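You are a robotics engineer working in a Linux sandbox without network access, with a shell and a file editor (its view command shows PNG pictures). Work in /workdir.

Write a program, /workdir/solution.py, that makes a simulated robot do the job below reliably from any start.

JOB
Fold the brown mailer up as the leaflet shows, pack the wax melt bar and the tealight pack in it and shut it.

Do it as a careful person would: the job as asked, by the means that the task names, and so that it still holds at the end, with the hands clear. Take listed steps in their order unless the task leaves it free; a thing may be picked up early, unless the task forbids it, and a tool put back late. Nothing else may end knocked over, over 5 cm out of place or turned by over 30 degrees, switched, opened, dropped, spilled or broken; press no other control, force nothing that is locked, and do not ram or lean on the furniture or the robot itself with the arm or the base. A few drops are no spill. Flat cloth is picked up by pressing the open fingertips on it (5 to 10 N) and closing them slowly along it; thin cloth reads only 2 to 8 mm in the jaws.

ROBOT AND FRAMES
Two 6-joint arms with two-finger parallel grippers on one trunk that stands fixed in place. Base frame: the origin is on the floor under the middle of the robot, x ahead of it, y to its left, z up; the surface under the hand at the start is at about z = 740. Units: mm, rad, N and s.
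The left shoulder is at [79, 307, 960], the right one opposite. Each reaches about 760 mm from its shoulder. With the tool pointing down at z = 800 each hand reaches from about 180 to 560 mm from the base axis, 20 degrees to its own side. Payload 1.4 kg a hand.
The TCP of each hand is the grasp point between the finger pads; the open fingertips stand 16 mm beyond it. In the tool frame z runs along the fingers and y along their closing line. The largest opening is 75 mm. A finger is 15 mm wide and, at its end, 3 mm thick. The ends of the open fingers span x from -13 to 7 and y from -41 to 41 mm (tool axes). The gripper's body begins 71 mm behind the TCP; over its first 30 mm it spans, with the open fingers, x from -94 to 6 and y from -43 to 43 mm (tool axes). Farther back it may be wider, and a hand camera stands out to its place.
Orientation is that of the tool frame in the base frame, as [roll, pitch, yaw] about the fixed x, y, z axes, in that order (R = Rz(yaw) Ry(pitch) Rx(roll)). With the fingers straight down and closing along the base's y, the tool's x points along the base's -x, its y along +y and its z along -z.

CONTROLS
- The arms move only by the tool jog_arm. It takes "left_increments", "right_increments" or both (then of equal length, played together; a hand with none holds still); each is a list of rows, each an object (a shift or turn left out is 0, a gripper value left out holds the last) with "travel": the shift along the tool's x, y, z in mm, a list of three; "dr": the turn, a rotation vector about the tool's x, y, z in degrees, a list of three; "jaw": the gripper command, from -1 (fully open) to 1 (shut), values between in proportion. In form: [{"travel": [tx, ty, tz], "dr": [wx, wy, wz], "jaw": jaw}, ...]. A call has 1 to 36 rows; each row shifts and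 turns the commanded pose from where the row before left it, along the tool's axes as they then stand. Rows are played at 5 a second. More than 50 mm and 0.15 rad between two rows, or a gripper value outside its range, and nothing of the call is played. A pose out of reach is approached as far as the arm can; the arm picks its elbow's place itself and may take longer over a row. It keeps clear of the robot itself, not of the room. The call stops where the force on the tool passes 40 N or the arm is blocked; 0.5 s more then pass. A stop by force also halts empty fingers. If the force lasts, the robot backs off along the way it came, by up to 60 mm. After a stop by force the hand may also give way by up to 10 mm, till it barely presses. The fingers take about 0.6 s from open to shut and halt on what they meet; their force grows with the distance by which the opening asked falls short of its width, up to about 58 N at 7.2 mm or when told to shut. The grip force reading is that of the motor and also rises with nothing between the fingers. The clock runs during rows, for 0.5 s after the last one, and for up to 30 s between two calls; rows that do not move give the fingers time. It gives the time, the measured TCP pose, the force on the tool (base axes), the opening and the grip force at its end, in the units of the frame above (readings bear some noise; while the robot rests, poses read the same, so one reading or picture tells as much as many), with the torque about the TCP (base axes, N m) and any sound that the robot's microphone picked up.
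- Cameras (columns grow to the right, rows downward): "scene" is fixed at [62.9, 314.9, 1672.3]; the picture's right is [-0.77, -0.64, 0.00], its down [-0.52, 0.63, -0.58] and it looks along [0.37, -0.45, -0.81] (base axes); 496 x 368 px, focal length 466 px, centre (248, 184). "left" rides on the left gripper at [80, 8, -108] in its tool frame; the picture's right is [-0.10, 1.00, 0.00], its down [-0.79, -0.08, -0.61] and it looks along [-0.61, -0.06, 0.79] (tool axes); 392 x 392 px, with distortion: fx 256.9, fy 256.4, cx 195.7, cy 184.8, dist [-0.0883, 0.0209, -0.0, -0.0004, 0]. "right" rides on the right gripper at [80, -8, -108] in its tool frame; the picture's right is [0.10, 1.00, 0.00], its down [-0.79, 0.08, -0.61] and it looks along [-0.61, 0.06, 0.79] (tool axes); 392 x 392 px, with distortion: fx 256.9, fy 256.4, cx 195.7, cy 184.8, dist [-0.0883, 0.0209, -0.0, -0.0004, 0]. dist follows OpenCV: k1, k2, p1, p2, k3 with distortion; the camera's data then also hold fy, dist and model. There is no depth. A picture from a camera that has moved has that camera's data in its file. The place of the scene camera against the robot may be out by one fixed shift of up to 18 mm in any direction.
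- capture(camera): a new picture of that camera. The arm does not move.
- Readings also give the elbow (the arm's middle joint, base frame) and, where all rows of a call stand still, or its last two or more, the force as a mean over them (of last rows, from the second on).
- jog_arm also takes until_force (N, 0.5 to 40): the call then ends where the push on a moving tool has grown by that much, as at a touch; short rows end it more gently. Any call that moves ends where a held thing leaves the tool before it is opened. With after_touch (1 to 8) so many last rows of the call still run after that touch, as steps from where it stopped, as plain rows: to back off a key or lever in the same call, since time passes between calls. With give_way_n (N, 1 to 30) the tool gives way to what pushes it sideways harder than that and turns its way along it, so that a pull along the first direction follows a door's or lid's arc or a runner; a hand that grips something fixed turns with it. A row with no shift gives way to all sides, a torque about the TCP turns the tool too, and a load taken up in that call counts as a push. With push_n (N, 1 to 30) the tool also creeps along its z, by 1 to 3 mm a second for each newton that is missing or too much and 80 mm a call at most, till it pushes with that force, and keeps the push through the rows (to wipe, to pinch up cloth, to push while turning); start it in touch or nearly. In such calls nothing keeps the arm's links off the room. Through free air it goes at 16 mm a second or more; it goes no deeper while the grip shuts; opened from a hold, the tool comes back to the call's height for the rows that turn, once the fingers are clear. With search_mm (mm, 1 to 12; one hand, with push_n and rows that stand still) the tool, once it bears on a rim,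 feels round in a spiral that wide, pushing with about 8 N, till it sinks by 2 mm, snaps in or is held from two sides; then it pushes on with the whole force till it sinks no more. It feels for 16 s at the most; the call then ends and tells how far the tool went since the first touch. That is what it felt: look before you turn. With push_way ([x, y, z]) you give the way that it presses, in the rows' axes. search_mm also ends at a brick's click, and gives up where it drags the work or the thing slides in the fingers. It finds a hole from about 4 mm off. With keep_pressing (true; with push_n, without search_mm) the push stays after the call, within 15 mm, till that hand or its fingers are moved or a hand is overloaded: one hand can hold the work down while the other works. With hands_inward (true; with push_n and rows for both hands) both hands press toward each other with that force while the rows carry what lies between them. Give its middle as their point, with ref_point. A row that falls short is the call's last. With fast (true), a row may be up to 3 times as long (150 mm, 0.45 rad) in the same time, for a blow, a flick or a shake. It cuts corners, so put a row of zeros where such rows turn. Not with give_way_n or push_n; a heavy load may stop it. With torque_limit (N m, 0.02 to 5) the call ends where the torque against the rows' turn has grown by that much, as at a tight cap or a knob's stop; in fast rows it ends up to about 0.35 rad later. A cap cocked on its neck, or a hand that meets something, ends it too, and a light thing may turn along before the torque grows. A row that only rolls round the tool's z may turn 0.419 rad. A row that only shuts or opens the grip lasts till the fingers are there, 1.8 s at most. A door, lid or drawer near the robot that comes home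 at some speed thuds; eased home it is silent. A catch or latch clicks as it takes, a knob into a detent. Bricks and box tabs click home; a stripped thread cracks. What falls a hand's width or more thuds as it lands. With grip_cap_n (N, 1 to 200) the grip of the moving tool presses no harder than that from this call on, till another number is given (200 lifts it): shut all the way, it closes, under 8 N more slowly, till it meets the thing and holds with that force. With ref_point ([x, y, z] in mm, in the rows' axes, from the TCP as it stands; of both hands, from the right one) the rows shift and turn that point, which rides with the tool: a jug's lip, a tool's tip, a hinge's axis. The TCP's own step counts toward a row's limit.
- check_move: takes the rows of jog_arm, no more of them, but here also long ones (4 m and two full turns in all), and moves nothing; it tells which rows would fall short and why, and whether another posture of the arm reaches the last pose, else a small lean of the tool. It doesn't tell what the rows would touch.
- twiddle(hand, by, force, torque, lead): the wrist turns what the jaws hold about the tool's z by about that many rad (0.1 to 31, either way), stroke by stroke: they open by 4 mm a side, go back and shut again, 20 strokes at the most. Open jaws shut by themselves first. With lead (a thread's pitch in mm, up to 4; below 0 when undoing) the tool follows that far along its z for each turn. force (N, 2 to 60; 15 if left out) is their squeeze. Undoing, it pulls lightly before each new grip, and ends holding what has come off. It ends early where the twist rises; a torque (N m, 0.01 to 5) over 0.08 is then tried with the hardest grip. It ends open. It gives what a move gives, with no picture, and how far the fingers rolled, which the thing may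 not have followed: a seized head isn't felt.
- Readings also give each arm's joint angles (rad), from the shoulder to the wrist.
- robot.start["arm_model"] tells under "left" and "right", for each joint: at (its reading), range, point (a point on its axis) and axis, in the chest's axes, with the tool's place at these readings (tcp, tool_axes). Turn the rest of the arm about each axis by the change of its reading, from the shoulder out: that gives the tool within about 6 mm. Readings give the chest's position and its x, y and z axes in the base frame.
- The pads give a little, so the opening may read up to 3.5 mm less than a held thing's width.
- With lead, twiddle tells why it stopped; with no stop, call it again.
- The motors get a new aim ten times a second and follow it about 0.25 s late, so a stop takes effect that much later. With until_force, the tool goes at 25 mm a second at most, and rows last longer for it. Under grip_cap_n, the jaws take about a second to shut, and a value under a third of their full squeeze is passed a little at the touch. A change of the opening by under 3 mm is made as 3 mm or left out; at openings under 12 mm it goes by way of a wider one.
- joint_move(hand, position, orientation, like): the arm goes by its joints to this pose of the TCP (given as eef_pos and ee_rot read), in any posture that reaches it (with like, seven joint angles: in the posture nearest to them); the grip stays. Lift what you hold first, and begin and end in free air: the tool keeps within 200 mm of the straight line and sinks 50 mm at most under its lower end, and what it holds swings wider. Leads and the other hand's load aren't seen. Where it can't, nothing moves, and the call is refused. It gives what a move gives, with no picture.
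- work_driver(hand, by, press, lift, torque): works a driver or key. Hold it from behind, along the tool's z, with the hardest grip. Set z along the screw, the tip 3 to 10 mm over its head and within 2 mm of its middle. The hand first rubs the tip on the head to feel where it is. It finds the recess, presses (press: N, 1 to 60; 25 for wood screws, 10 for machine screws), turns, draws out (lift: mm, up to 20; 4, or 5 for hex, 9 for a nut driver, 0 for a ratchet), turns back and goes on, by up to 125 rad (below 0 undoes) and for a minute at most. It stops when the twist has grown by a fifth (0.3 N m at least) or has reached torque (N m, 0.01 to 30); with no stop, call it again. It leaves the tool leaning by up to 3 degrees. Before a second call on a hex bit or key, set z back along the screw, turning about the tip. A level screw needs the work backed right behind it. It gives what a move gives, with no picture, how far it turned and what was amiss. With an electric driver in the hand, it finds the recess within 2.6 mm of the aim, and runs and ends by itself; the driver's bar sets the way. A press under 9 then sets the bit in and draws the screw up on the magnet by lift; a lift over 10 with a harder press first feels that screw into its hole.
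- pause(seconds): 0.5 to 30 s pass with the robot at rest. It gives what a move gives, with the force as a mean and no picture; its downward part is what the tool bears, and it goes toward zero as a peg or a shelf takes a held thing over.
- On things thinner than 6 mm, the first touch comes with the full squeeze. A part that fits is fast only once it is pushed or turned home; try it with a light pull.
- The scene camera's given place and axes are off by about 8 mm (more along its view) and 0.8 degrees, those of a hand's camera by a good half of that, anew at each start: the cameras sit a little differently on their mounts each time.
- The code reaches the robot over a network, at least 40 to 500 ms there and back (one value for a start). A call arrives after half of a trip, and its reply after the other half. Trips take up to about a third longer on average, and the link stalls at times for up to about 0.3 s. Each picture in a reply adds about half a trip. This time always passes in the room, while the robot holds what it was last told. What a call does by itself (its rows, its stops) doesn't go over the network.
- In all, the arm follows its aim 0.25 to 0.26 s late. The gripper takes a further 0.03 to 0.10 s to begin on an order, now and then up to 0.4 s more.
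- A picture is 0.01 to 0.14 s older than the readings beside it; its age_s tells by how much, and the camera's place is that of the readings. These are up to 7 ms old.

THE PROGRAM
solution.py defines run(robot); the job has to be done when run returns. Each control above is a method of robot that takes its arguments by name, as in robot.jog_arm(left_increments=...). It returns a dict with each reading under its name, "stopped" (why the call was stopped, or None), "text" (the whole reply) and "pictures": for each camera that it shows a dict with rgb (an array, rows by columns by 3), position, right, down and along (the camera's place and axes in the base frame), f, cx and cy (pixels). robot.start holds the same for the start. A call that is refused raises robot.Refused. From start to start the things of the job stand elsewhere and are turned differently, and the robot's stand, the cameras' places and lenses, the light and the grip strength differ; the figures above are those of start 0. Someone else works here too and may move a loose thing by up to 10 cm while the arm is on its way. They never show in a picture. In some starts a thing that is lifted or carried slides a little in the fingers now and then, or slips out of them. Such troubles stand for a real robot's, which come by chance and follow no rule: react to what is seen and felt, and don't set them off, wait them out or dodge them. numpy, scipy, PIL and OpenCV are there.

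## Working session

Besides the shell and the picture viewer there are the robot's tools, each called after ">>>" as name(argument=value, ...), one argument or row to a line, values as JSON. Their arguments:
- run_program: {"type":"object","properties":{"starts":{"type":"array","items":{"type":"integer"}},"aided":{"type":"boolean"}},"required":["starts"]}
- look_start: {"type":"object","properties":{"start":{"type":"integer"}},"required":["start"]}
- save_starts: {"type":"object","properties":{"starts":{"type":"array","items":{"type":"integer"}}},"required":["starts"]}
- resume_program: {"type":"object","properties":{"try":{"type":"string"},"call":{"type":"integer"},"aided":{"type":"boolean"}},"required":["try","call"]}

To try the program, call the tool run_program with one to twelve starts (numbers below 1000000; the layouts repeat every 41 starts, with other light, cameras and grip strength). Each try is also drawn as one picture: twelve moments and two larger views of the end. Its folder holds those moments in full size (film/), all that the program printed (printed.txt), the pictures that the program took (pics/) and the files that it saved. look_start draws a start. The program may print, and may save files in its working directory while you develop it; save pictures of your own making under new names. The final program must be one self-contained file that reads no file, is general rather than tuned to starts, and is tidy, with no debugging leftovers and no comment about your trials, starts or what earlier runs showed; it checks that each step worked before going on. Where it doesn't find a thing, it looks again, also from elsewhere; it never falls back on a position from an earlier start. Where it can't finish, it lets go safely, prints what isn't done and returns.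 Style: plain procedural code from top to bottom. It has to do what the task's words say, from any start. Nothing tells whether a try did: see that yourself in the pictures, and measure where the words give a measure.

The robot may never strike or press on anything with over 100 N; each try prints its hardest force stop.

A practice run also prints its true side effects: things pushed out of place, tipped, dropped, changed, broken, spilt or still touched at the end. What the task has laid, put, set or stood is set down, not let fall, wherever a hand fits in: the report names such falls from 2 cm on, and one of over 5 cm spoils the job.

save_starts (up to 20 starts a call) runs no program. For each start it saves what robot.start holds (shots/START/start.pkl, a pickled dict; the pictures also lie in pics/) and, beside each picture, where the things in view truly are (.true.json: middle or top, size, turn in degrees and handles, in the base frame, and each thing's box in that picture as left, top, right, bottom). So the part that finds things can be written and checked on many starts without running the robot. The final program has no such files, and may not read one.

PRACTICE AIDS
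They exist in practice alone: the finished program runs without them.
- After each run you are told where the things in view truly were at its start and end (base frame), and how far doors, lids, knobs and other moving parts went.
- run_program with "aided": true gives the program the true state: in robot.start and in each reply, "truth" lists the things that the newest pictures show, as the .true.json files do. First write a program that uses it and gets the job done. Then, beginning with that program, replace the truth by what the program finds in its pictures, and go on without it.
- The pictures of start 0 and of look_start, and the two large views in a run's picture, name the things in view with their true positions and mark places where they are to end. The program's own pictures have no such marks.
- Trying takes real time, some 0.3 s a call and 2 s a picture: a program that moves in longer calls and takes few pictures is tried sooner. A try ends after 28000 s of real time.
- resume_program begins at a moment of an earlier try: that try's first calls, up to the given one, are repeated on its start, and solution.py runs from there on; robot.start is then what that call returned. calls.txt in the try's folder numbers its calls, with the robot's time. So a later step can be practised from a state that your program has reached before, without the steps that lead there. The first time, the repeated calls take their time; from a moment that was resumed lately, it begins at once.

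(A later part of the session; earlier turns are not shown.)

```bash
cd /workdir/dev; ls -la; cat b.sh; cat motion.py
```

```text
total 232
drwxr-xr-x 2 agent agent  4096 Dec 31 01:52 .
drwxr-xr-x 8 agent agent  4096 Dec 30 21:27 ..
-rwxr-xr-x 1 agent agent   518 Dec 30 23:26 b.sh
-rw-r--r-- 1 agent agent  2516 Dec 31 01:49 dbg.py
-rw-r--r-- 1 agent agent   837 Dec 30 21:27 e1.py
-rw-r--r-- 1 agent agent  1604 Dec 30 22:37 e10.py
-rw-r--r-- 1 agent agent  1475 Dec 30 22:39 e11.py
-rw-r--r-- 1 agent agent  1993 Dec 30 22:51 e12.py
-rw-r--r-- 1 agent agent  2337 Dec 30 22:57 e13.py
-rw-r--r-- 1 agent agent    81 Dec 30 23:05 e14.py
-rw-r--r-- 1 agent agent  1686 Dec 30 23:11 e15.py
-rw-r--r-- 1 agent agent  2271 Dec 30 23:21 e16.py
-rw-r--r-- 1 agent agent  2447 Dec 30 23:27 e17.py
-rw-r--r-- 1 agent agent   826 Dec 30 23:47 e18.py
-rw-r--r-- 1 agent agent  1206 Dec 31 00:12 e19.py
-rw-r--r-- 1 agent agent  1055 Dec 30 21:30 e2.py
-rw-r--r-- 1 agent agent  1394 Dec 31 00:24 e20.py
-rw-r--r-- 1 agent agent  1049 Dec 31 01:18 e21.py
-rw-r--r-- 1 agent agent  1168 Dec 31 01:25 e22.py
-rw-r--r-- 1 agent agent   651 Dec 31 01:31 e23.py
-rw-r--r-- 1 agent agent  1557 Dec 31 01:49 e24.py
-rw-r--r-- 1 agent agent  1057 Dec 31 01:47 e25.py
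-rw-r--r-- 1 agent agent  1099 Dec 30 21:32 e3.py
-rw-r--r-- 1 agent agent   947 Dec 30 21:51 e4.py
-rw-r--r-- 1 agent agent  1458 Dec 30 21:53 e5.py
-rw-r--r-- 1 agent agent  1498 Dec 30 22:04 e6.py
-rw-r--r-- 1 agent agent  1549 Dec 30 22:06 e7.py
-rw-r--r-- 1 agent agent  2336 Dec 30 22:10 e8.py
-rw-r--r-- 1 agent agent  1438 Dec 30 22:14 e9.py
-rw-r--r-- 1 agent agent  1632 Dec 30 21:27 kin.py
-rwxr-xr-x 1 agent agent   210 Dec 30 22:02 last.sh
-rw-r--r-- 1 agent agent  1636 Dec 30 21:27 lib0.py
-rw-r--r-- 1 agent agent   191 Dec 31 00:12 loop.py
-rw-r--r-- 1 agent agent  4969 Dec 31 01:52 main.py
-rw-r--r-- 1 agent agent   824 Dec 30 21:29 mont.py
-rw-r--r-- 1 agent agent 12501 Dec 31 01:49 motion.py
-rw-r--r-- 1 agent agent   670 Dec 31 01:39 off.py
-rw-r--r-- 1 agent agent  1211 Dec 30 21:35 plot.py
-rw-r--r-- 1 agent agent 18104 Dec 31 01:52 steps.py
-rw-r--r-- 1 agent agent  7107 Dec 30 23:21 steps_old.py
-rw-r--r-- 1 agent agent   707 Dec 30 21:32 t1.py
-rw-r--r-- 1 agent agent   939 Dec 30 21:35 t2.py
-rw-r--r-- 1 agent agent  1090 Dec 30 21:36 t3.py
-rw-r--r-- 1 agent agent   862 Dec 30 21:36 t4.py
-rw-r--r-- 1 agent agent   643 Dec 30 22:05 t5.py
-rw-r--r-- 1 agent agent   390 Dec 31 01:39 t6.py
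-rw-r--r-- 1 agent agent  1035 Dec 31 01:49 t7.py
-rw-r--r-- 1 agent agent    58 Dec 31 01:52 upto.py
-rw-r--r-- 1 agent agent  1052 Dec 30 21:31 vis0.py
#!/bin/bash
# usage: b.sh [-r run mark] files...
cd /workdir/dev
if [ "$1" = -r ]; then R=$(ls -d ../runs/$2*); M=$3; shift 3; cat "$@" > ../solution.py
python3 - $R $M <<'P'
import sys,pickle,base64,os,types
m=pickle.load(open(sys.argv[1]+'/marks.pkl','rb'))
if sys.argv[2] not in m: print('marks:',list(m)); sys.exit()
b=m[sys.argv[2]]; open('../solution.py','a').write('\nRESUME=%r\n'%base64.b64encode(b))
print('resume',os.path.basename(sys.argv[1]),'call',pickle.loads(b)[1])
P
else cat "$@" > ../solution.py; fi
import numpy as np
import cv2
from types import SimpleNamespace
from scipy.spatial.transform import Rotation

# ---------------------------------------------------------------- geometry

SIDES = ("left", "right")
TABLE_Z = 740.0
EX, EY, EZ = np.eye(3)


def vec(*values):
    return np.array(values, float)


def unit(v):
    v = np.asarray(v, float)
    return v / np.linalg.norm(v)


def turn(rotvec):
    return cv2.Rodrigues(np.asarray(rotvec, float))[0]


def rotvec_of(matrix):
    return Rotation.from_matrix(matrix).as_rotvec()


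def about(axis, degrees):
    return turn(unit(axis) * np.radians(degrees))


def frame(rotation=np.eye(3), origin=(0, 0, 0)):
    result = np.eye(4)
    result[:3, :3], result[:3, 3] = rotation, origin
    return result


def apply(transform, points):
    return np.asarray(points, float) @ transform[:3, :3].T + transform[:3, 3]


def invert(transform):
    return frame(transform[:3, :3].T, -transform[:3, :3].T @ transform[:3, 3])


def blend(a, b, share):
    rotation = a[:3, :3] @ turn(share * rotvec_of(a[:3, :3].T @ b[:3, :3]))
    return frame(rotation, a[:3, 3] + share * (b[:3, 3] - a[:3, 3]))


def tool(point, along, edge):
    """Fingertip pose: fingers pointing `along`, their straight edge facing `edge`."""
    z = unit(along)
    x = unit(edge - z * (z @ edge))
    return frame(np.stack([x, np.cross(z, x), z], 1), point)


# ---------------------------------------------------------------- arms

JOINTS = [0, 1, 3, 4, 5, 6]
TIP = frame(origin=(0, 0, 16))
STIFFNESS = vec(80, 80, 80, 10, 10, 10)
LAG = np.radians([0.32, 0.96, 0.87, 1.1, 0.92, 1.1])
SAG = np.radians([0.0, 0.5, 0.5, 11.0, 16.0, 10.0])
ROW_MM, ROW_RAD = 46.0, 0.14

state = SimpleNamespace()


class Trouble(Exception):
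    """A step did not work and cannot be repeated."""


def set_up(robot):
    state.robot, state.reply, state.arms = robot, robot.start, {}
    chest = vec(*robot.start["chest position"])
    for side in SIDES:
        model = robot.start["arm_model"][side]
        home = frame(Rotation.from_matrix(np.array(model["tool_axes"]).T).as_matrix(), model["tcp"] + chest)
        arm = SimpleNamespace(
            at=np.array(model["at"])[JOINTS], limits=np.array(model["range"])[JOINTS],
            points=np.array(model["point"])[JOINTS] + chest,
            axes=np.array([unit(model["axis"][j]) for j in JOINTS]), home=home @ TIP,
            jaw=-1.0, error=np.eye(4), lean=np.zeros(6), trim=np.zeros(6), force=np.zeros(3), adrift=False)
        state.arms[side] = arm
        arm.aim = read_tip(side)
        arm.goal = read_joints(side)


def forward(side, q):
    """Fingertip pose, Jacobian and joint places at the joint angles q."""
    arm = state.arms[side]
    rotation, shift = np.eye(3), np.zeros(3)
    points, axes = np.empty((6, 3)), np.empty((6, 3))
    for j in range(6):
        points[j], axes[j] = rotation @ arm.points[j] + shift, rotation @ arm.axes[j]
        rotation = rotation @ turn(arm.axes[j] * (q[j] - arm.at[j]))
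        shift = points[j] - rotation @ arm.points[j]
    pose = frame(rotation, shift) @ arm.home
    return pose, np.vstack([np.cross(axes, pose[:3, 3] - points).T, axes.T]), points


def inverse(side, pose, q, margin=0.035):
    """Joint angles for a fingertip pose; where it is out of reach the lean gives way, not the place."""
    low, high = state.arms[side].limits.T + [[margin], [-margin]]
    low = np.maximum(low, [-9, -9, 0.42, -9, -9, -9])
    weight = vec(1, 1, 1, 25, 25, 25)
    q = np.clip(q, low, high)
    for _ in range(60):
        now, jacobian, _ = forward(side, q)
        miss = np.r_[pose[:3, 3] - now[:3, 3], cv2.Rodrigues(pose[:3, :3] @ now[:3, :3].T)[0].ravel()]
        jacobian = jacobian * weight[:, None]
        for _ in range(3):
            step = np.linalg.solve(jacobian.T @ jacobian + 2.0 * np.eye(6), jacobian.T @ (miss * weight))
            stuck = ((q <= low) & (step < 0)) | ((q >= high) & (step > 0))
            if not stuck.any():
                break
            jacobian[:, stuck] = 0
        q = np.clip(q + step * min(1.0, 0.3 / (np.abs(step).max() + 1e-9)), low, high)
        if np.abs(step).max() < 1e-4:
            break
    return q, np.linalg.norm(miss[:3]), np.degrees(np.linalg.norm(miss[3:]))


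def read_tip(side):
    rotation = Rotation.from_euler("xyz", state.reply[side + "_ee_rot"]).as_matrix()
    return frame(rotation, state.reply[side + "_eef_pos"]) @ TIP


def read_joints(side):
    return inverse(side, read_tip(side), np.array(state.reply[side + "_joint angles"])[JOINTS], -0.05)[0]


def tip(side):
    """Where the fingertips are, with the measured error of this arm taken out."""
    return state.arms[side].error @ read_tip(side)


def goal(side):
    return state.arms[side].error @ forward(side, state.arms[side].goal)[0]


def jaw_for(opening):
    return float(np.clip(1 - opening / 37.5, -1, 1))


def way(pose, force=(0, 0, 0), opening=None):
    return SimpleNamespace(pose=pose, force=np.asarray(force, float), opening=opening)


def sag(side, q):
    """By how much each joint must be led to bear the part of the hand's weight that the motors miss."""
    pose, jacobian, points = forward(side, q)
    return SAG * np.cross(jacobian[3:].T, apply(pose, (-30, 0, -130)) - points)[:, 2] / 1000


def order_for(side, q, force=np.zeros(3)):
    """The aim that brings the joints to q: each is led by its friction and by the wanted force."""
    arm = state.arms[side]
    arm.lean = np.clip(arm.lean + (q - arm.goal) / np.radians(0.12), -1, 1)
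    arm.goal, arm.force = q, force
    torque = forward(side, q)[1][:3].T @ force / 1000
    order = q + LAG * arm.lean + sag(side, q) + arm.trim + torque / STIFFNESS
    return forward(side, np.clip(order, *(arm.limits.T + [[0.005], [-0.005]])))[0]


def plan_rows(side, ways, counts):
    """Rows that lead along straight lines through the waypoints."""
    arm = state.arms[side]
    rows, start, force = [], goal(side), arm.force
    undo = invert(arm.error)
    for point, count in zip(ways, counts):
        for k in range(1, count + 1):
            q, miss, lean = inverse(side, undo @ blend(start, point.pose, k / count), arm.goal)
            rows.append((order_for(side, q, force + (point.force - force) * k / count), point.opening))
        if miss > 2 or lean > 6 or q[4] < 0.25: print('IK', side, 'miss %.0f lean %.0f' % (miss, lean), np.round(q, 2).tolist())
        start, force = point.pose, point.force
    return rows


def posture(side, pose):
    """Joint angles for a pose, found from the middle of the joints' ranges."""
    pose = invert(state.arms[side].error) @ pose
    offset = pose[:3, 3] - state.arms[side].points[0]
    swing = np.arctan2(offset[1], offset[0]) * state.arms[side].axes[0, 2]
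    found = [inverse(side, pose, vec(swing, 0.4, 1.7, 0.6, 1.3, roll)) for roll in (0, -1.4, 1.4)]
    return min(found, key=lambda result: round(result[1] + result[2]))


def fly(speed=220, **hands):
    """Go through free air by the joints; the fingertips keep above the straight line between both ends."""
    ends = {side: way(point) if isinstance(point, np.ndarray) else point for side, point in hands.items()}
    joints = {side: (state.arms[side].goal, posture(side, end.pose)[0]) for side, end in ends.items()}
    spans = [max(np.linalg.norm((ends[side].pose - goal(side))[:3, 3]), 170 * np.abs(b - a).max()) for side, (a, b) in joints.items()]
    shares = np.linspace(0, 1, 2 + int(max(spans) / (speed / 5)))[1:]
    rows = {side: [] for side in ends}
    for side, (a, b) in joints.items():
        state.arms[side].trim = np.zeros(6)
        first, last = forward(side, a)[0][:3, 3], forward(side, b)[0][:3, 3]
        for share in shares:
            q = a + share * (b - a)
            pose = frame(forward(side, q)[0][:3, :3], first + share * (last - first))
            rows[side].append((order_for(side, inverse(side, pose, q)[0]), ends[side].opening))
    done = play(rows)
    for side in ends:
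        if state.arms[side].adrift:
            anchor(side)
    return done


def anchor(side):
    """In free air: state the aim outright, since after a stop it is known only roughly."""
    arm = state.arms[side]
    pose = arm.aim @ invert(TIP)
    state.reply = state.robot.joint_move(hand=side, position=pose[:3, 3].tolist(), like=state.reply[side + "_joint angles"],
                                         orientation=Rotation.from_matrix(pose[:3, :3]).as_euler("xyz").tolist())
    arm.adrift = False


def settle(side):
    """In free air: learn by how much the joints stand off their goal, and make up for it."""
    arm = state.arms[side]
    off = arm.goal - read_joints(side)
    miss = np.linalg.norm((goal(side) - tip(side))[:3, 3])
    if VERBOSE: print('settle', side, 'miss %.1f' % miss, 'off', np.degrees(off), 'trim', np.degrees(arm.trim), 'q', np.round(arm.goal, 2).tolist())
    arm.trim = arm.trim + np.sign(off) * np.maximum(np.abs(off) - 0.4 * LAG, 0)


def play(rows, **options):
    """Send absolute fingertip aims, row by row, as increments; long rows are split."""
    increments = {side: [] for side in rows}
    for k in range(len(next(iter(rows.values())))):
        steps = {side: invert(state.arms[side].aim @ invert(TIP)) @ rows[side][k][0] @ invert(TIP) for side in rows}
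        parts = max(int(np.ceil(max(np.linalg.norm(step[:3, 3]) / ROW_MM,
                                    np.linalg.norm(rotvec_of(step[:3, :3])) / ROW_RAD, 1e-9))) for step in steps.values())
        for side, step in steps.items():
            arm = state.arms[side]
            arm.aim, opening = rows[side][k]
            if opening is not None:
                arm.jaw = jaw_for(opening)
            for part in range(parts):
                piece = invert(blend(np.eye(4), step, part / parts)) @ blend(np.eye(4), step, (part + 1) / parts)
                increments[side].append({"travel": piece[:3, 3].tolist(), "jaw": arm.jaw,
                                         "dr": np.degrees(rotvec_of(piece[:3, :3])).tolist()})
    total = len(next(iter(increments.values())))
    for first in range(0, total, 36):
        state.reply = state.robot.jog_arm(**{side + "_increments": part[first:first + 36]
                                             for side, part in increments.items()}, **options)
        fault = state.reply["stopped"] or next((line for line in state.reply["text"].splitlines() if "short" in line), None)
        if fault:
            print("STOP", fault)
            if STRICT: raise Trouble(fault)
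            for side in SIDES:
                arm = state.arms[side]
                arm.aim, arm.goal, arm.force, arm.trim = read_tip(side), read_joints(side), np.zeros(3), np.zeros(6)
                arm.adrift = True
            return False
    return True


def move(speed=100, rest=0, options={}, **hands):
    """Move one or both hands through poses or waypoints at `speed` mm/s."""
    paths = {}
    for side, path in hands.items():
        path = path if isinstance(path, list) else [path]
        paths[side] = [way(point) if isinstance(point, np.ndarray) else point for point in path]
    length = max(len(path) for path in paths.values())
    counts = np.ones(length, int)
    for side, path in paths.items():
        path += [path[-1]] * (length - len(path))
        poses = [goal(side)] + [point.pose for point in path]
        for k, (a, b) in enumerate(zip(poses, poses[1:])):
            span = max(np.linalg.norm(b[:3, 3] - a[:3, 3]), 200 * np.linalg.norm(rotvec_of(a[:3, :3].T @ b[:3, :3])))
            counts[k] = max(counts[k], int(np.ceil(span / (speed / 5) - 0.2)))
    rows = {side: plan_rows(side, path, counts) for side, path in paths.items()}
    return play({side: part + [part[-1]] * rest for side, part in rows.items()}, **options)


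def felt(side):
    """Force of the fingertips on the work, from the give of the joints."""
    arm = state.arms[side]
    q = read_joints(side)
    order = inverse(side, arm.aim, q, -0.05)[0]
    torque = STIFFNESS * (order - q - sag(side, q) - arm.trim)
    doubt = STIFFNESS * LAG
    jacobian = forward(side, q)[1][:3].T / 1000
    return np.linalg.lstsq(jacobian / doubt[:, None], torque / doubt, rcond=None)[0]


def touch(side, pose, depth=5.0, height=12.0):
    """Set the fingertips down near `pose` and stay where they landed."""
    move(speed=120, **{side: frame(origin=(0, 0, height)) @ pose})
    move(speed=35, rest=1, **{side: frame(origin=(0, 0, -depth)) @ pose})
    state.arms[side].goal = read_joints(side)
    return tip(side)
```

```bash
cd /workdir/dev; cat steps.py
```

```text
# ---------------------------------------------------------------- the mailer's own frame

HALF_DEPTH, WALL, LID, FLAP = 51.5, 63.0, 99.6, 58.0


def sind(degrees):
    return np.sin(np.radians(degrees))


def cosd(degrees):
    return np.cos(np.radians(degrees))


def place(point, along, edge, force=(0, 0, 0), opening=None):
    """A waypoint given in the mailer's frame, mirrored along x for the other hand."""
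    flip = vec(state.mirror, 1, 1)
    pose = state.box @ tool(flip * point, flip * along, flip * edge)
    return way(pose, state.box[:3, :3] @ (flip * force), opening)


def where(side):
    """The fingertips in the mailer's (mirrored) frame."""
    return apply(invert(state.box), tip(side)[:3, 3]) * vec(state.mirror, 1, 1)


def slope(degrees, end=-1):
    """Direction up a wall that stands at this angle; end is -1 at the front and +1 at the back."""
    return vec(0, end * cosd(degrees), sind(degrees))


def on_wall(x, degrees, radius, end=-1):
    return vec(x, end * HALF_DEPTH, 1.5) + radius * slope(degrees, end)


def hold_down(side, point, along, edge, force=24):
    move(speed=160, **{side: place(point + vec(0, 0, 3) - 70 * unit(along), along, edge, opening=0)})
    landed = touch(side, place(point + vec(0, 0, 3), along, edge).pose)
    move(rest=1, **{side: way(landed, (0, 0, -force))})


def back_off(side, distance, opening=None):
    """Let the push die away, then draw the hand back along its fingers."""
    pose = goal(side)
    move(speed=140, **{side: [way(pose, opening=opening), way(pose, opening=opening), pose @ frame(origin=(0, 0, -distance))]})



def flat_pose(x, y, degrees):
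    return frame(about(EZ, degrees), (x, y, TABLE_Z))


def heading(pose):
    return np.degrees(np.arctan2(pose[1, 0], pose[0, 0]))


def slide_blank(target):
    """One stroke: both hands press on the flat blank and slide it toward `target`."""
    middle = vec(0, 60, 0)
    swing = (heading(target) - heading(state.box) + 180) % 360 - 180
    swing = swing / np.ceil(abs(swing) / 55 + 1e-6)

    def pose(share):
        centre = (1 - share) * apply(state.box, middle) + share * apply(target, middle)
        return flat_pose(*centre[:2], heading(state.box) + share * swing) @ frame(origin=-middle)

    spots = np.array([(x, y, 3) for x in range(-190, 191, 10) for y in range(-90, 251, 10) if abs(x) <= 55 or abs(y) <= 30], float)
    grips, leans = {}, {}
    for side, sign in zip(SIDES, (1, -1)):
        wish = vec(min(apply(pose(0.5), middle)[0], 430), apply(pose(0.5), middle)[1] + sign * 110, TABLE_Z)
        grips[side] = spots[np.argmin(np.linalg.norm(apply(pose(0.5), spots) - wish, axis=1))]
        leans[side] = vec(0.25, -0.25 * sign, -1)

    def hand(side, share, height=0, force=(0, 0, 0)):
        return way(tool(apply(pose(share), grips[side]) + height * EZ, leans[side], -EX), force, 0)

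    move(speed=200, **{side: [hand(side, 0, 70), hand(side, 0, 12)] for side in SIDES})
    move(speed=35, rest=1, **{side: hand(side, 0, -4) for side in SIDES})
    landed = {side: tip(side)[:3, 3] - apply(pose(0), grips[side]) for side in SIDES}
    for side in SIDES:
        grips[side] = grips[side] + pose(0)[:3, :3].T @ landed[side]
    paths = {}
    for side in SIDES:
        paths[side] = [hand(side, 0, 0, -PRESS * EZ)]
        for share in np.linspace(0.1, 1, 10):
            along = unit(apply(pose(share), grips[side]) - apply(pose(share - 0.1), grips[side]))
            paths[side].append(hand(side, share, 0, PRESS * (0.4 * along - EZ)))
    move(speed=70, rest=1, **paths)
    for side in SIDES:
        state.arms[side].goal = read_joints(side)
    move(speed=200, **{side: [goal(side), frame(origin=(0, 0, 70)) @ goal(side)] for side in SIDES})
    return pose(1)

PRESS = 6


def lift_lid_edge(side, push, top):
    """Push on the tuck flap's edge with one open finger and carry it up by friction."""
    gap, lean = 60, 8
    lengths = vec(WALL, LID, FLAP)

    def finger(y, z, degrees, force=(0, 0, 0)):
        return place(vec(0, y, z) + gap / 2 * slope(degrees), -slope(90 - degrees, 1), -EX, force, gap)

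    def contact():
        return (where(side) - gap / 2 * slope(lean))[1:]

    edge = HALF_DEPTH + lengths.sum()
    move(speed=160, **{side: [finger(edge + 12, max(contact()[1], 40), lean), finger(edge + 11, 20, lean)]})
    touch(side, finger(edge + 10, 0, lean).pose, depth=4)
    y, z = contact()
    move(speed=20, rest=1, **{side: [finger(y, z, lean, (0, -force, -3)) for force in np.linspace(0, 8, 5)]})
    move(speed=20, **{side: finger(contact()[0], z, lean, (0, -push, -2))})
    y, path = contact()[0] - lengths.sum(), []
    for root in np.arange(1.5, top + 0.1, 1.5):
        bends = np.cumsum([root, 1.15 * root, 0.4 * min(root, 16)])
        force = -push * slope(bends[2], 1) + (0.8 + root / 12) * slope(bends[2] + 90, 1)
        point = vec(y + lengths @ cosd(bends), z + lengths @ sind(bends))
        path.append(finger(*point, lean + bends[2], force))
    move(speed=60, rest=top // 3, **{side: path})
    say('lifted')
    move(speed=150, **{side: finger(*point + vec(32, 0), lean + bends[2])})


def scoop(radius, degrees, end, force=0.0, elevation=35):
    """Closed fingers that come from behind the lid, at a place measured from the front or back crease."""
    point = vec(0, end * HALF_DEPTH, 1.5) + radius * slope(degrees, 1)
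    return place(point, -slope(elevation, 1), -EX, force * slope(degrees + 90, 1), 0)


def reach_under(side, edge, depth=14):
    move(speed=140, **{side: [scoop(edge + 55, 20, 1), scoop(edge + 35, 7, 1), scoop(edge + 20, 0.5, 1)]})
    move(speed=50, **{side: scoop(edge - depth, 0.5, 1)})


def start_front_crease(side, holder):
    """With the front wall held on the table, swing the rest of the blank up about the front crease."""
    hold_down(holder, vec(0, -78, 0), -slope(50), -EX, 16)
    reach_under(side, WALL + LID); say('under')
    move(speed=110, **{side: [scoop(245, 10, -1, 1), scoop(240, 22, -1, 1), scoop(225, 35, -1, 1), scoop(190, 48, -1, 1),
                              scoop(130, 58, -1, 1.5), scoop(82, 64, -1, 2.5)]})
    say('in')
    move(speed=60, rest=8, **{side: scoop(80, 80, -1, 3)})
    say('up'); cap('scene')
    move(speed=110, **{side: [scoop(90, 55, -1), scoop(150, 35, -1), scoop(245, 12, -1), scoop(330, 10, -1)]})
    say('left')
    move(speed=30, **{holder: [way(goal(holder)), place(on_wall(0, 50, 30) + vec(0, 0, 4), -slope(60), -EX)]})
    move(speed=120, **{holder: [place(vec(0, -85, 85), -slope(60), -EX), place(vec(0, -150, 70), -slope(45), -EX)]})


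def bend_wall(side, end, start, peak, hold=8, beyond=0.0, radius=47):
    """Push the front or back wall over from outside and keep it there while the crease sets."""
    def finger(degrees, force=0.0):
        point = on_wall(0, degrees, radius, end) - 5 * slope(degrees + 90, end) + beyond * EY
        return place(point, -slope(38, end), -EX, force * slope(degrees + 90, end), 0)

    force = peak / 25
    move(speed=70, **{side: [finger(a, force * a / peak) for a in np.linspace(start, peak, 8)]})
    for _ in range(2):
        behind = (goal(side) - tip(side))[:3, 3] @ state.box[:3, :3] @ slope(peak + 90, end)
        say('behind %.1f' % behind)
        force += np.clip(0.25 * behind, -3, 3)
        move(rest=int(hold * 2), **{side: finger(peak, force)})
    show(side,'peak')
    move(speed=80, **{side: [finger(a) for a in np.linspace(peak - 10, 45, 6)]})
    say('rest')


def front_pinch(degrees, radius, x=0, lean=0, force=(0, 0, 0), opening=None):
    along = -cosd(lean) * slope(degrees) + sind(lean) * EX
    return place(on_wall(x, degrees, radius), along, -EX, force, opening)


def carry_box(side, target, height=3.0):
    """Slide the pinched mailer to another place on the table."""
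    grip = invert(state.box) @ goal(side)
    raised = frame(origin=(0, 0, height))
    move(speed=90, **{side: [raised @ blend(state.box, target, share) @ grip for share in np.linspace(0, 1, 7)] + [target @ grip]})
    state.box = target


def pinch_front(side, x, lean, degrees):
    move(speed=150, **{side: [front_pinch(degrees, 130, x, lean, opening=40), front_pinch(degrees, 80, x, lean)]})
    move(speed=60, rest=1, **{side: front_pinch(degrees, 38, x, lean)})
    move(rest=4, **{side: front_pinch(degrees, 38, x, lean, opening=0)})


def let_go(side, distance=70, opening=40):
    pose = goal(side)
    move(speed=120, **{side: [way(pose), way(pose, opening=opening), way(pose), way(pose), pose @ frame(origin=(0, 0, -distance))]})


def side_finger(point, elevation, lean=25, force=(0, 0, 0), gap=0):
    """The inner fingertip of a hand that comes from the side, leaning away from the lid."""
    down = vec(-cosd(elevation), 0, -sind(elevation))
    return place(point + gap / 2 * vec(sind(elevation), 0, -cosd(elevation)), cosd(lean) * down + sind(lean) * EY, -EY, force, gap)


def push_ear(side, end, wall, peak, hold=8):
    up = slope(wall, end)
    inward = slope(wall + 90, end)

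    def finger(degrees, radius=36, force=0.0):
        out, ahead = cosd(degrees) * EX + sind(degrees) * inward, cosd(degrees) * inward - sind(degrees) * EX
        return side_finger(on_wall(84.9, wall, 30, end) + radius * out - 5 * ahead, 32, 20 + 10 * end, -force * EX)

    move(speed=150, **{side: [finger(-10, 85), finger(-16, 50), finger(-20, 36)]})
    move(speed=50, **{side: [finger(a, 36, max(0, a - 30) / 60) for a in np.linspace(0, 60, 4)]})
    move(speed=50, **{side: [finger(a, 36, max(0, a - 30) / 60) for a in np.linspace(75, peak, 4)]})
    move(rest=hold * 4, **{side: finger(peak, 36, (peak - 30) / 60)})
    say('peak')
    move(speed=90, **{side: [finger(a) for a in np.linspace(peak - 15, 50, 4)] + [finger(30, 80)]})
    say('rest')


def straddle(inner, outer, lean=25, force=(0, 0, 0)):
    """Open fingers with their tips at two places (x, z) of the side wall's cross-section."""
    across = vec(*outer) - inner
    elevation = 90 + np.degrees(np.arctan2(across[1], across[0]))
    return side_finger(vec(inner[0], -4, inner[1]), elevation, lean, force, np.linalg.norm(across))


def swung(pose, point, axis, degrees):
    """The pose turned about a line that is given in the mailer's (mirrored) frame."""
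    flip = vec(state.mirror, 1, 1)
    hinge = state.box @ frame(origin=flip * point)
    return hinge @ frame(about(flip * axis, state.mirror * degrees)) @ invert(hinge) @ pose


def raise_side(side, holder):
    held = goal(holder)
    move(speed=120, **{holder: [way(held, (0, 0, -3)), way(swung(held, vec(-88, 0, 0), EY, -9), (0, 0, -3))],
                       side: [side_finger(vec(250, 0, 75), 40), side_finger(vec(243, 0, 40), 40)]})
    say('lifted'); cap(side)
    move(speed=70, **{side: [side_finger(vec(236, 0, 16), 40), side_finger(vec(203, 0, 16), 40)]})
    move(speed=60, **{holder: [way(held), way(held, (0, 0, -14))], side: [side_finger(vec(195, 0, 30), 38)]})
    say('scooped')
    move(speed=80, **{side: [side_finger(vec(160, 0, 45), 35), side_finger(vec(120, 0, 48), 35)]})
    move(speed=60, rest=10, **{side: [side_finger(vec(92, 0, 48), 35, force=(-2, 0, 0))]})
    say('up')
    move(speed=80, **{side: [side_finger(vec(130, 0, 40), 35), side_finger(vec(160, 0, 40), 35)]})


def ear_pinch(wall, height, force=(0, 0, 0), opening=None):
    """Fingers astride the far back ear."""
    up, inward = slope(wall, 1), slope(wall + 90, 1)
    return place(on_wall(-87, wall, height, 1) + 27 * inward, -slope(wall + 28, 1), -EY, force, opening)


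def square_back_wall(side, wall):
    move(speed=150, **{side: [ear_pinch(wall, 140, opening=40), ear_pinch(wall, 85)]}); cap(side)
    move(speed=60, rest=1, **{side: ear_pinch(wall, 30)})
    move(rest=4, **{side: ear_pinch(wall, 30, opening=0)}); say('ear pinched'); print(state.reply[side+'_opening'])
    move(speed=50, rest=2, **{side: [ear_pinch(a, 30, (0, 0, -12 * k / 4)) for k, a in enumerate(np.linspace(wall, 103, 5))]}); cap(side)
    show(side, 'squared')


def push_lid_back(side, peak):
    def finger(lid, off=4):
        return lid_finger(vec(92, 58, off), lid, 35, 35, push=(0, 0, lid / 25))

    move(speed=150, **{side: [lid_finger(vec(150, 110, 70), 0, 35, 35), finger(0, 30)]})
    move(speed=70, rest=12, **{side: [finger(a) for a in np.linspace(0, peak, 5)]})
    say('lid back')
    move(speed=150, **{side: [finger(peak / 2, 20), lid_finger(vec(170, 90, 60), 0, 35, 30), side_finger(vec(205, 0, 90), 40), side_finger(vec(190, 0, 50), 35)]})


def astride(z, gap, force=0, elevation=90, far=False):
    """Fingers astride the near or far side wall."""
    state.mirror *= -1 if far else 1
    point = side_finger(vec(85 - gap / 2, -4, z), elevation, 25, (0, 0, -force), gap)
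    state.mirror *= -1 if far else 1
    return point


def roll_side(side):
    move(speed=60, **{side: [side_finger(vec(130, 0, 48), 35), side_finger(vec(102, 0, 48), 35)]})
    move(speed=80, **{side: [side_finger(vec(108, 0, 70), 35, gap=20), side_finger(vec(112, 0, 100), 35, gap=60), straddle((60, 106), (102, 44))]})
    show(side, 'over')
    move(speed=50, **{side: [straddle((36, 70), (96, 38), force=(0, 0, -1))]})
    show(side, 'level')
    move(speed=40, **{side: [straddle((38, 42), (93, 28), force=(0, 0, -2)), straddle((50, 22), (92, 17), force=(0, 0, -2)), straddle((58, 14), (91, 13))]})
    show(side, '65'); cap(side)


def shut_side(side):
    move(speed=15, rest=4, **{side: [straddle((85, 18), (85.1, 18))]})
    show(side, 'shut'); print(state.reply[side + '_opening'])


def seat_side(side):
    for grip, push in ((12, 15), (18, 18)):
        move(speed=70, **{side: [astride(20, 28), astride(44, 28)]})
        move(rest=6, options=dict(grip_cap_n=grip), **{side: astride(44, 0)})
        move(speed=25, rest=4, **{side: [astride(38, 0, push), astride(20, 0, push)]}); show(side, 'wiped')
        if "click" in state.reply["text"]:
            return True
        move(rest=2, **{side: astride(30, 28)})
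    return False


def pack(side, item, height, floor):
    sign = 1 if side == "left" else -1
    edge = item[:3, 0] * np.sign(item[1, 0]) * -sign
    grasp = tool(item[:3, 3] + 8 * EZ, -EZ, edge)
    fly(**{side: way(frame(origin=(0, 0, 110)) @ grasp, opening=72)}); cap(side)
    move(speed=100, rest=1, **{side: grasp}); show(side, 'at item')
    move(rest=6, options=dict(grip_cap_n=14), **{side: way(grasp, opening=0)})
    print(state.reply[side + '_opening'], state.reply[side + '_finger_force'])
    state.mirror = -sign
    down = place(vec(0, 2, floor + 8), -EZ, -EX).pose
    move(speed=130, **{side: [frame(origin=(0, 0, 95)) @ grasp, frame(origin=(0, 0, 92 - floor)) @ down]}); cap(side); show(side, 'over')
    move(speed=60, rest=1, **{side: frame(origin=(0, 0, -2)) @ down}); show(side, 'down')
    move(rest=2, **{side: way(goal(side), opening=50)})
    move(speed=100, **{side: [frame(origin=(0, 0, 100 - floor)) @ down, frame(origin=(0, sign * 220, 110 - floor)) @ down]}); cap(side)
    for n in ('wax melt bar', 'tealight pack'):
        t = SEEN[n]; print(n, apply(invert(true_box()), t['centre']), t['yaw'] - SEEN['brown mailer']['yaw'], t['tilt'])


def lid_finger(point, lid, elevation, swing=0, gap=0, push=(0, 0, 0)):
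    """The front fingertip at (across, up the lid, off its inner face); the hand comes from the side."""
    axes = np.stack([EX, slope(90 + lid, 1), slope(180 + lid, 1)], 1)
    back = vec(cosd(elevation) * cosd(swing), sind(elevation), cosd(elevation) * sind(swing))
    middle = point - gap / 2 * vec(-sind(swing), 0, cosd(swing))
    return place(on_wall(0, 90, WALL, 1) + axes @ middle, -axes @ back, -axes[:, 1], axes @ push, gap)


def pinch_lid(side, lid):
    fly(**{side: lid_finger(vec(190, 130, 20), lid, 35, 5, gap=40)})
    move(speed=120, **{side: lid_finger(vec(150, 92, 25), lid, 25, 5, gap=40)}); settle(side); cap(side)
    move(speed=90, **{side: lid_finger(vec(62, 50, 20), lid, 25, 5, gap=40)})
    move(rest=4, **{side: lid_finger(vec(62, 50, 0), lid, 25, 0)})
    move(rest=1, **{side: lid_finger(vec(62, 50, 0), -5, 25, push=(0, -5, 0))}); show(side, 'lid held')


def crease_flap(side, lid, peak):
    def finger(degrees, x=45, radius=42):
        point = vec(x, LID + radius * cosd(degrees) + 5 * sind(degrees), radius * sind(degrees) - 5 * cosd(degrees))
        return lid_finger(point, lid, 25, 5, push=max(degrees, 0) / 50 * vec(0, -sind(degrees), cosd(degrees)))

    fly(**{side: finger(-30, 150, 50)})
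    move(speed=120, **{side: finger(-30)}); cap(side); show(side, 'behind flap')
    move(speed=70, rest=15, **{side: [finger(a) for a in np.linspace(-10, peak, 9)]}); cap(side); show(side, 'flap peak')
    move(speed=110, **{side: [finger(a) for a in np.linspace(peak - 15, 60, 4)] + [finger(50, 150)]}); cap(side); say('flap rest')


def fold_wing(side, lid, peak):
    def finger(degrees, gap=60, radius=36):
        point = vec(77 + radius * cosd(degrees), 48, radius * sind(degrees)) + 3 * vec(sind(degrees), 0, -cosd(degrees))
        return lid_finger(point, lid, 22, 5, gap=gap)

    move(speed=140, **{side: lid_finger(vec(160, 68, -14), lid, 22, 5, gap=10)}); settle(side)
    move(speed=100, **{side: finger(-22, 10)}); show(side, 'behind wing')
    move(speed=70, **{side: [finger(a, 10) for a in (0, 20, 40)] + [finger(60, 60), finger(75, 70), finger(75, 70), finger(90, 70), finger(110, 70), finger(130, 60)]}); cap(side); show(side, 'wing 130')
    gap = 36 * sind(peak) + 4.5
    move(speed=40, rest=12, **{side: [finger(peak - 10, 40), finger(peak, gap)]}); cap(side); show(side, 'wing peak')


def both(make):
    """The same waypoints for both hands, each on its own side of the mailer."""
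    paths = {}
    for side, state.mirror in zip(SIDES, (-1, 1)):
        paths[side] = make()
    return paths


def wing_pinch(lid, degrees, depth=18, gap=0, elevation=25):
    point = vec(77 + depth * cosd(degrees), 50, depth * sind(degrees)) + gap / 2 * vec(-sind(degrees), 0, cosd(degrees))
    point[1] += (depth - 18) * np.tan(np.radians(elevation))
    return lid_finger(point, lid, elevation, degrees, gap)


def wing_clamp(lid, x, off, gap):
    return lid_finger(vec(x, 50 + (x - 60) * 0.3, off), lid, 24, 0, gap)
```

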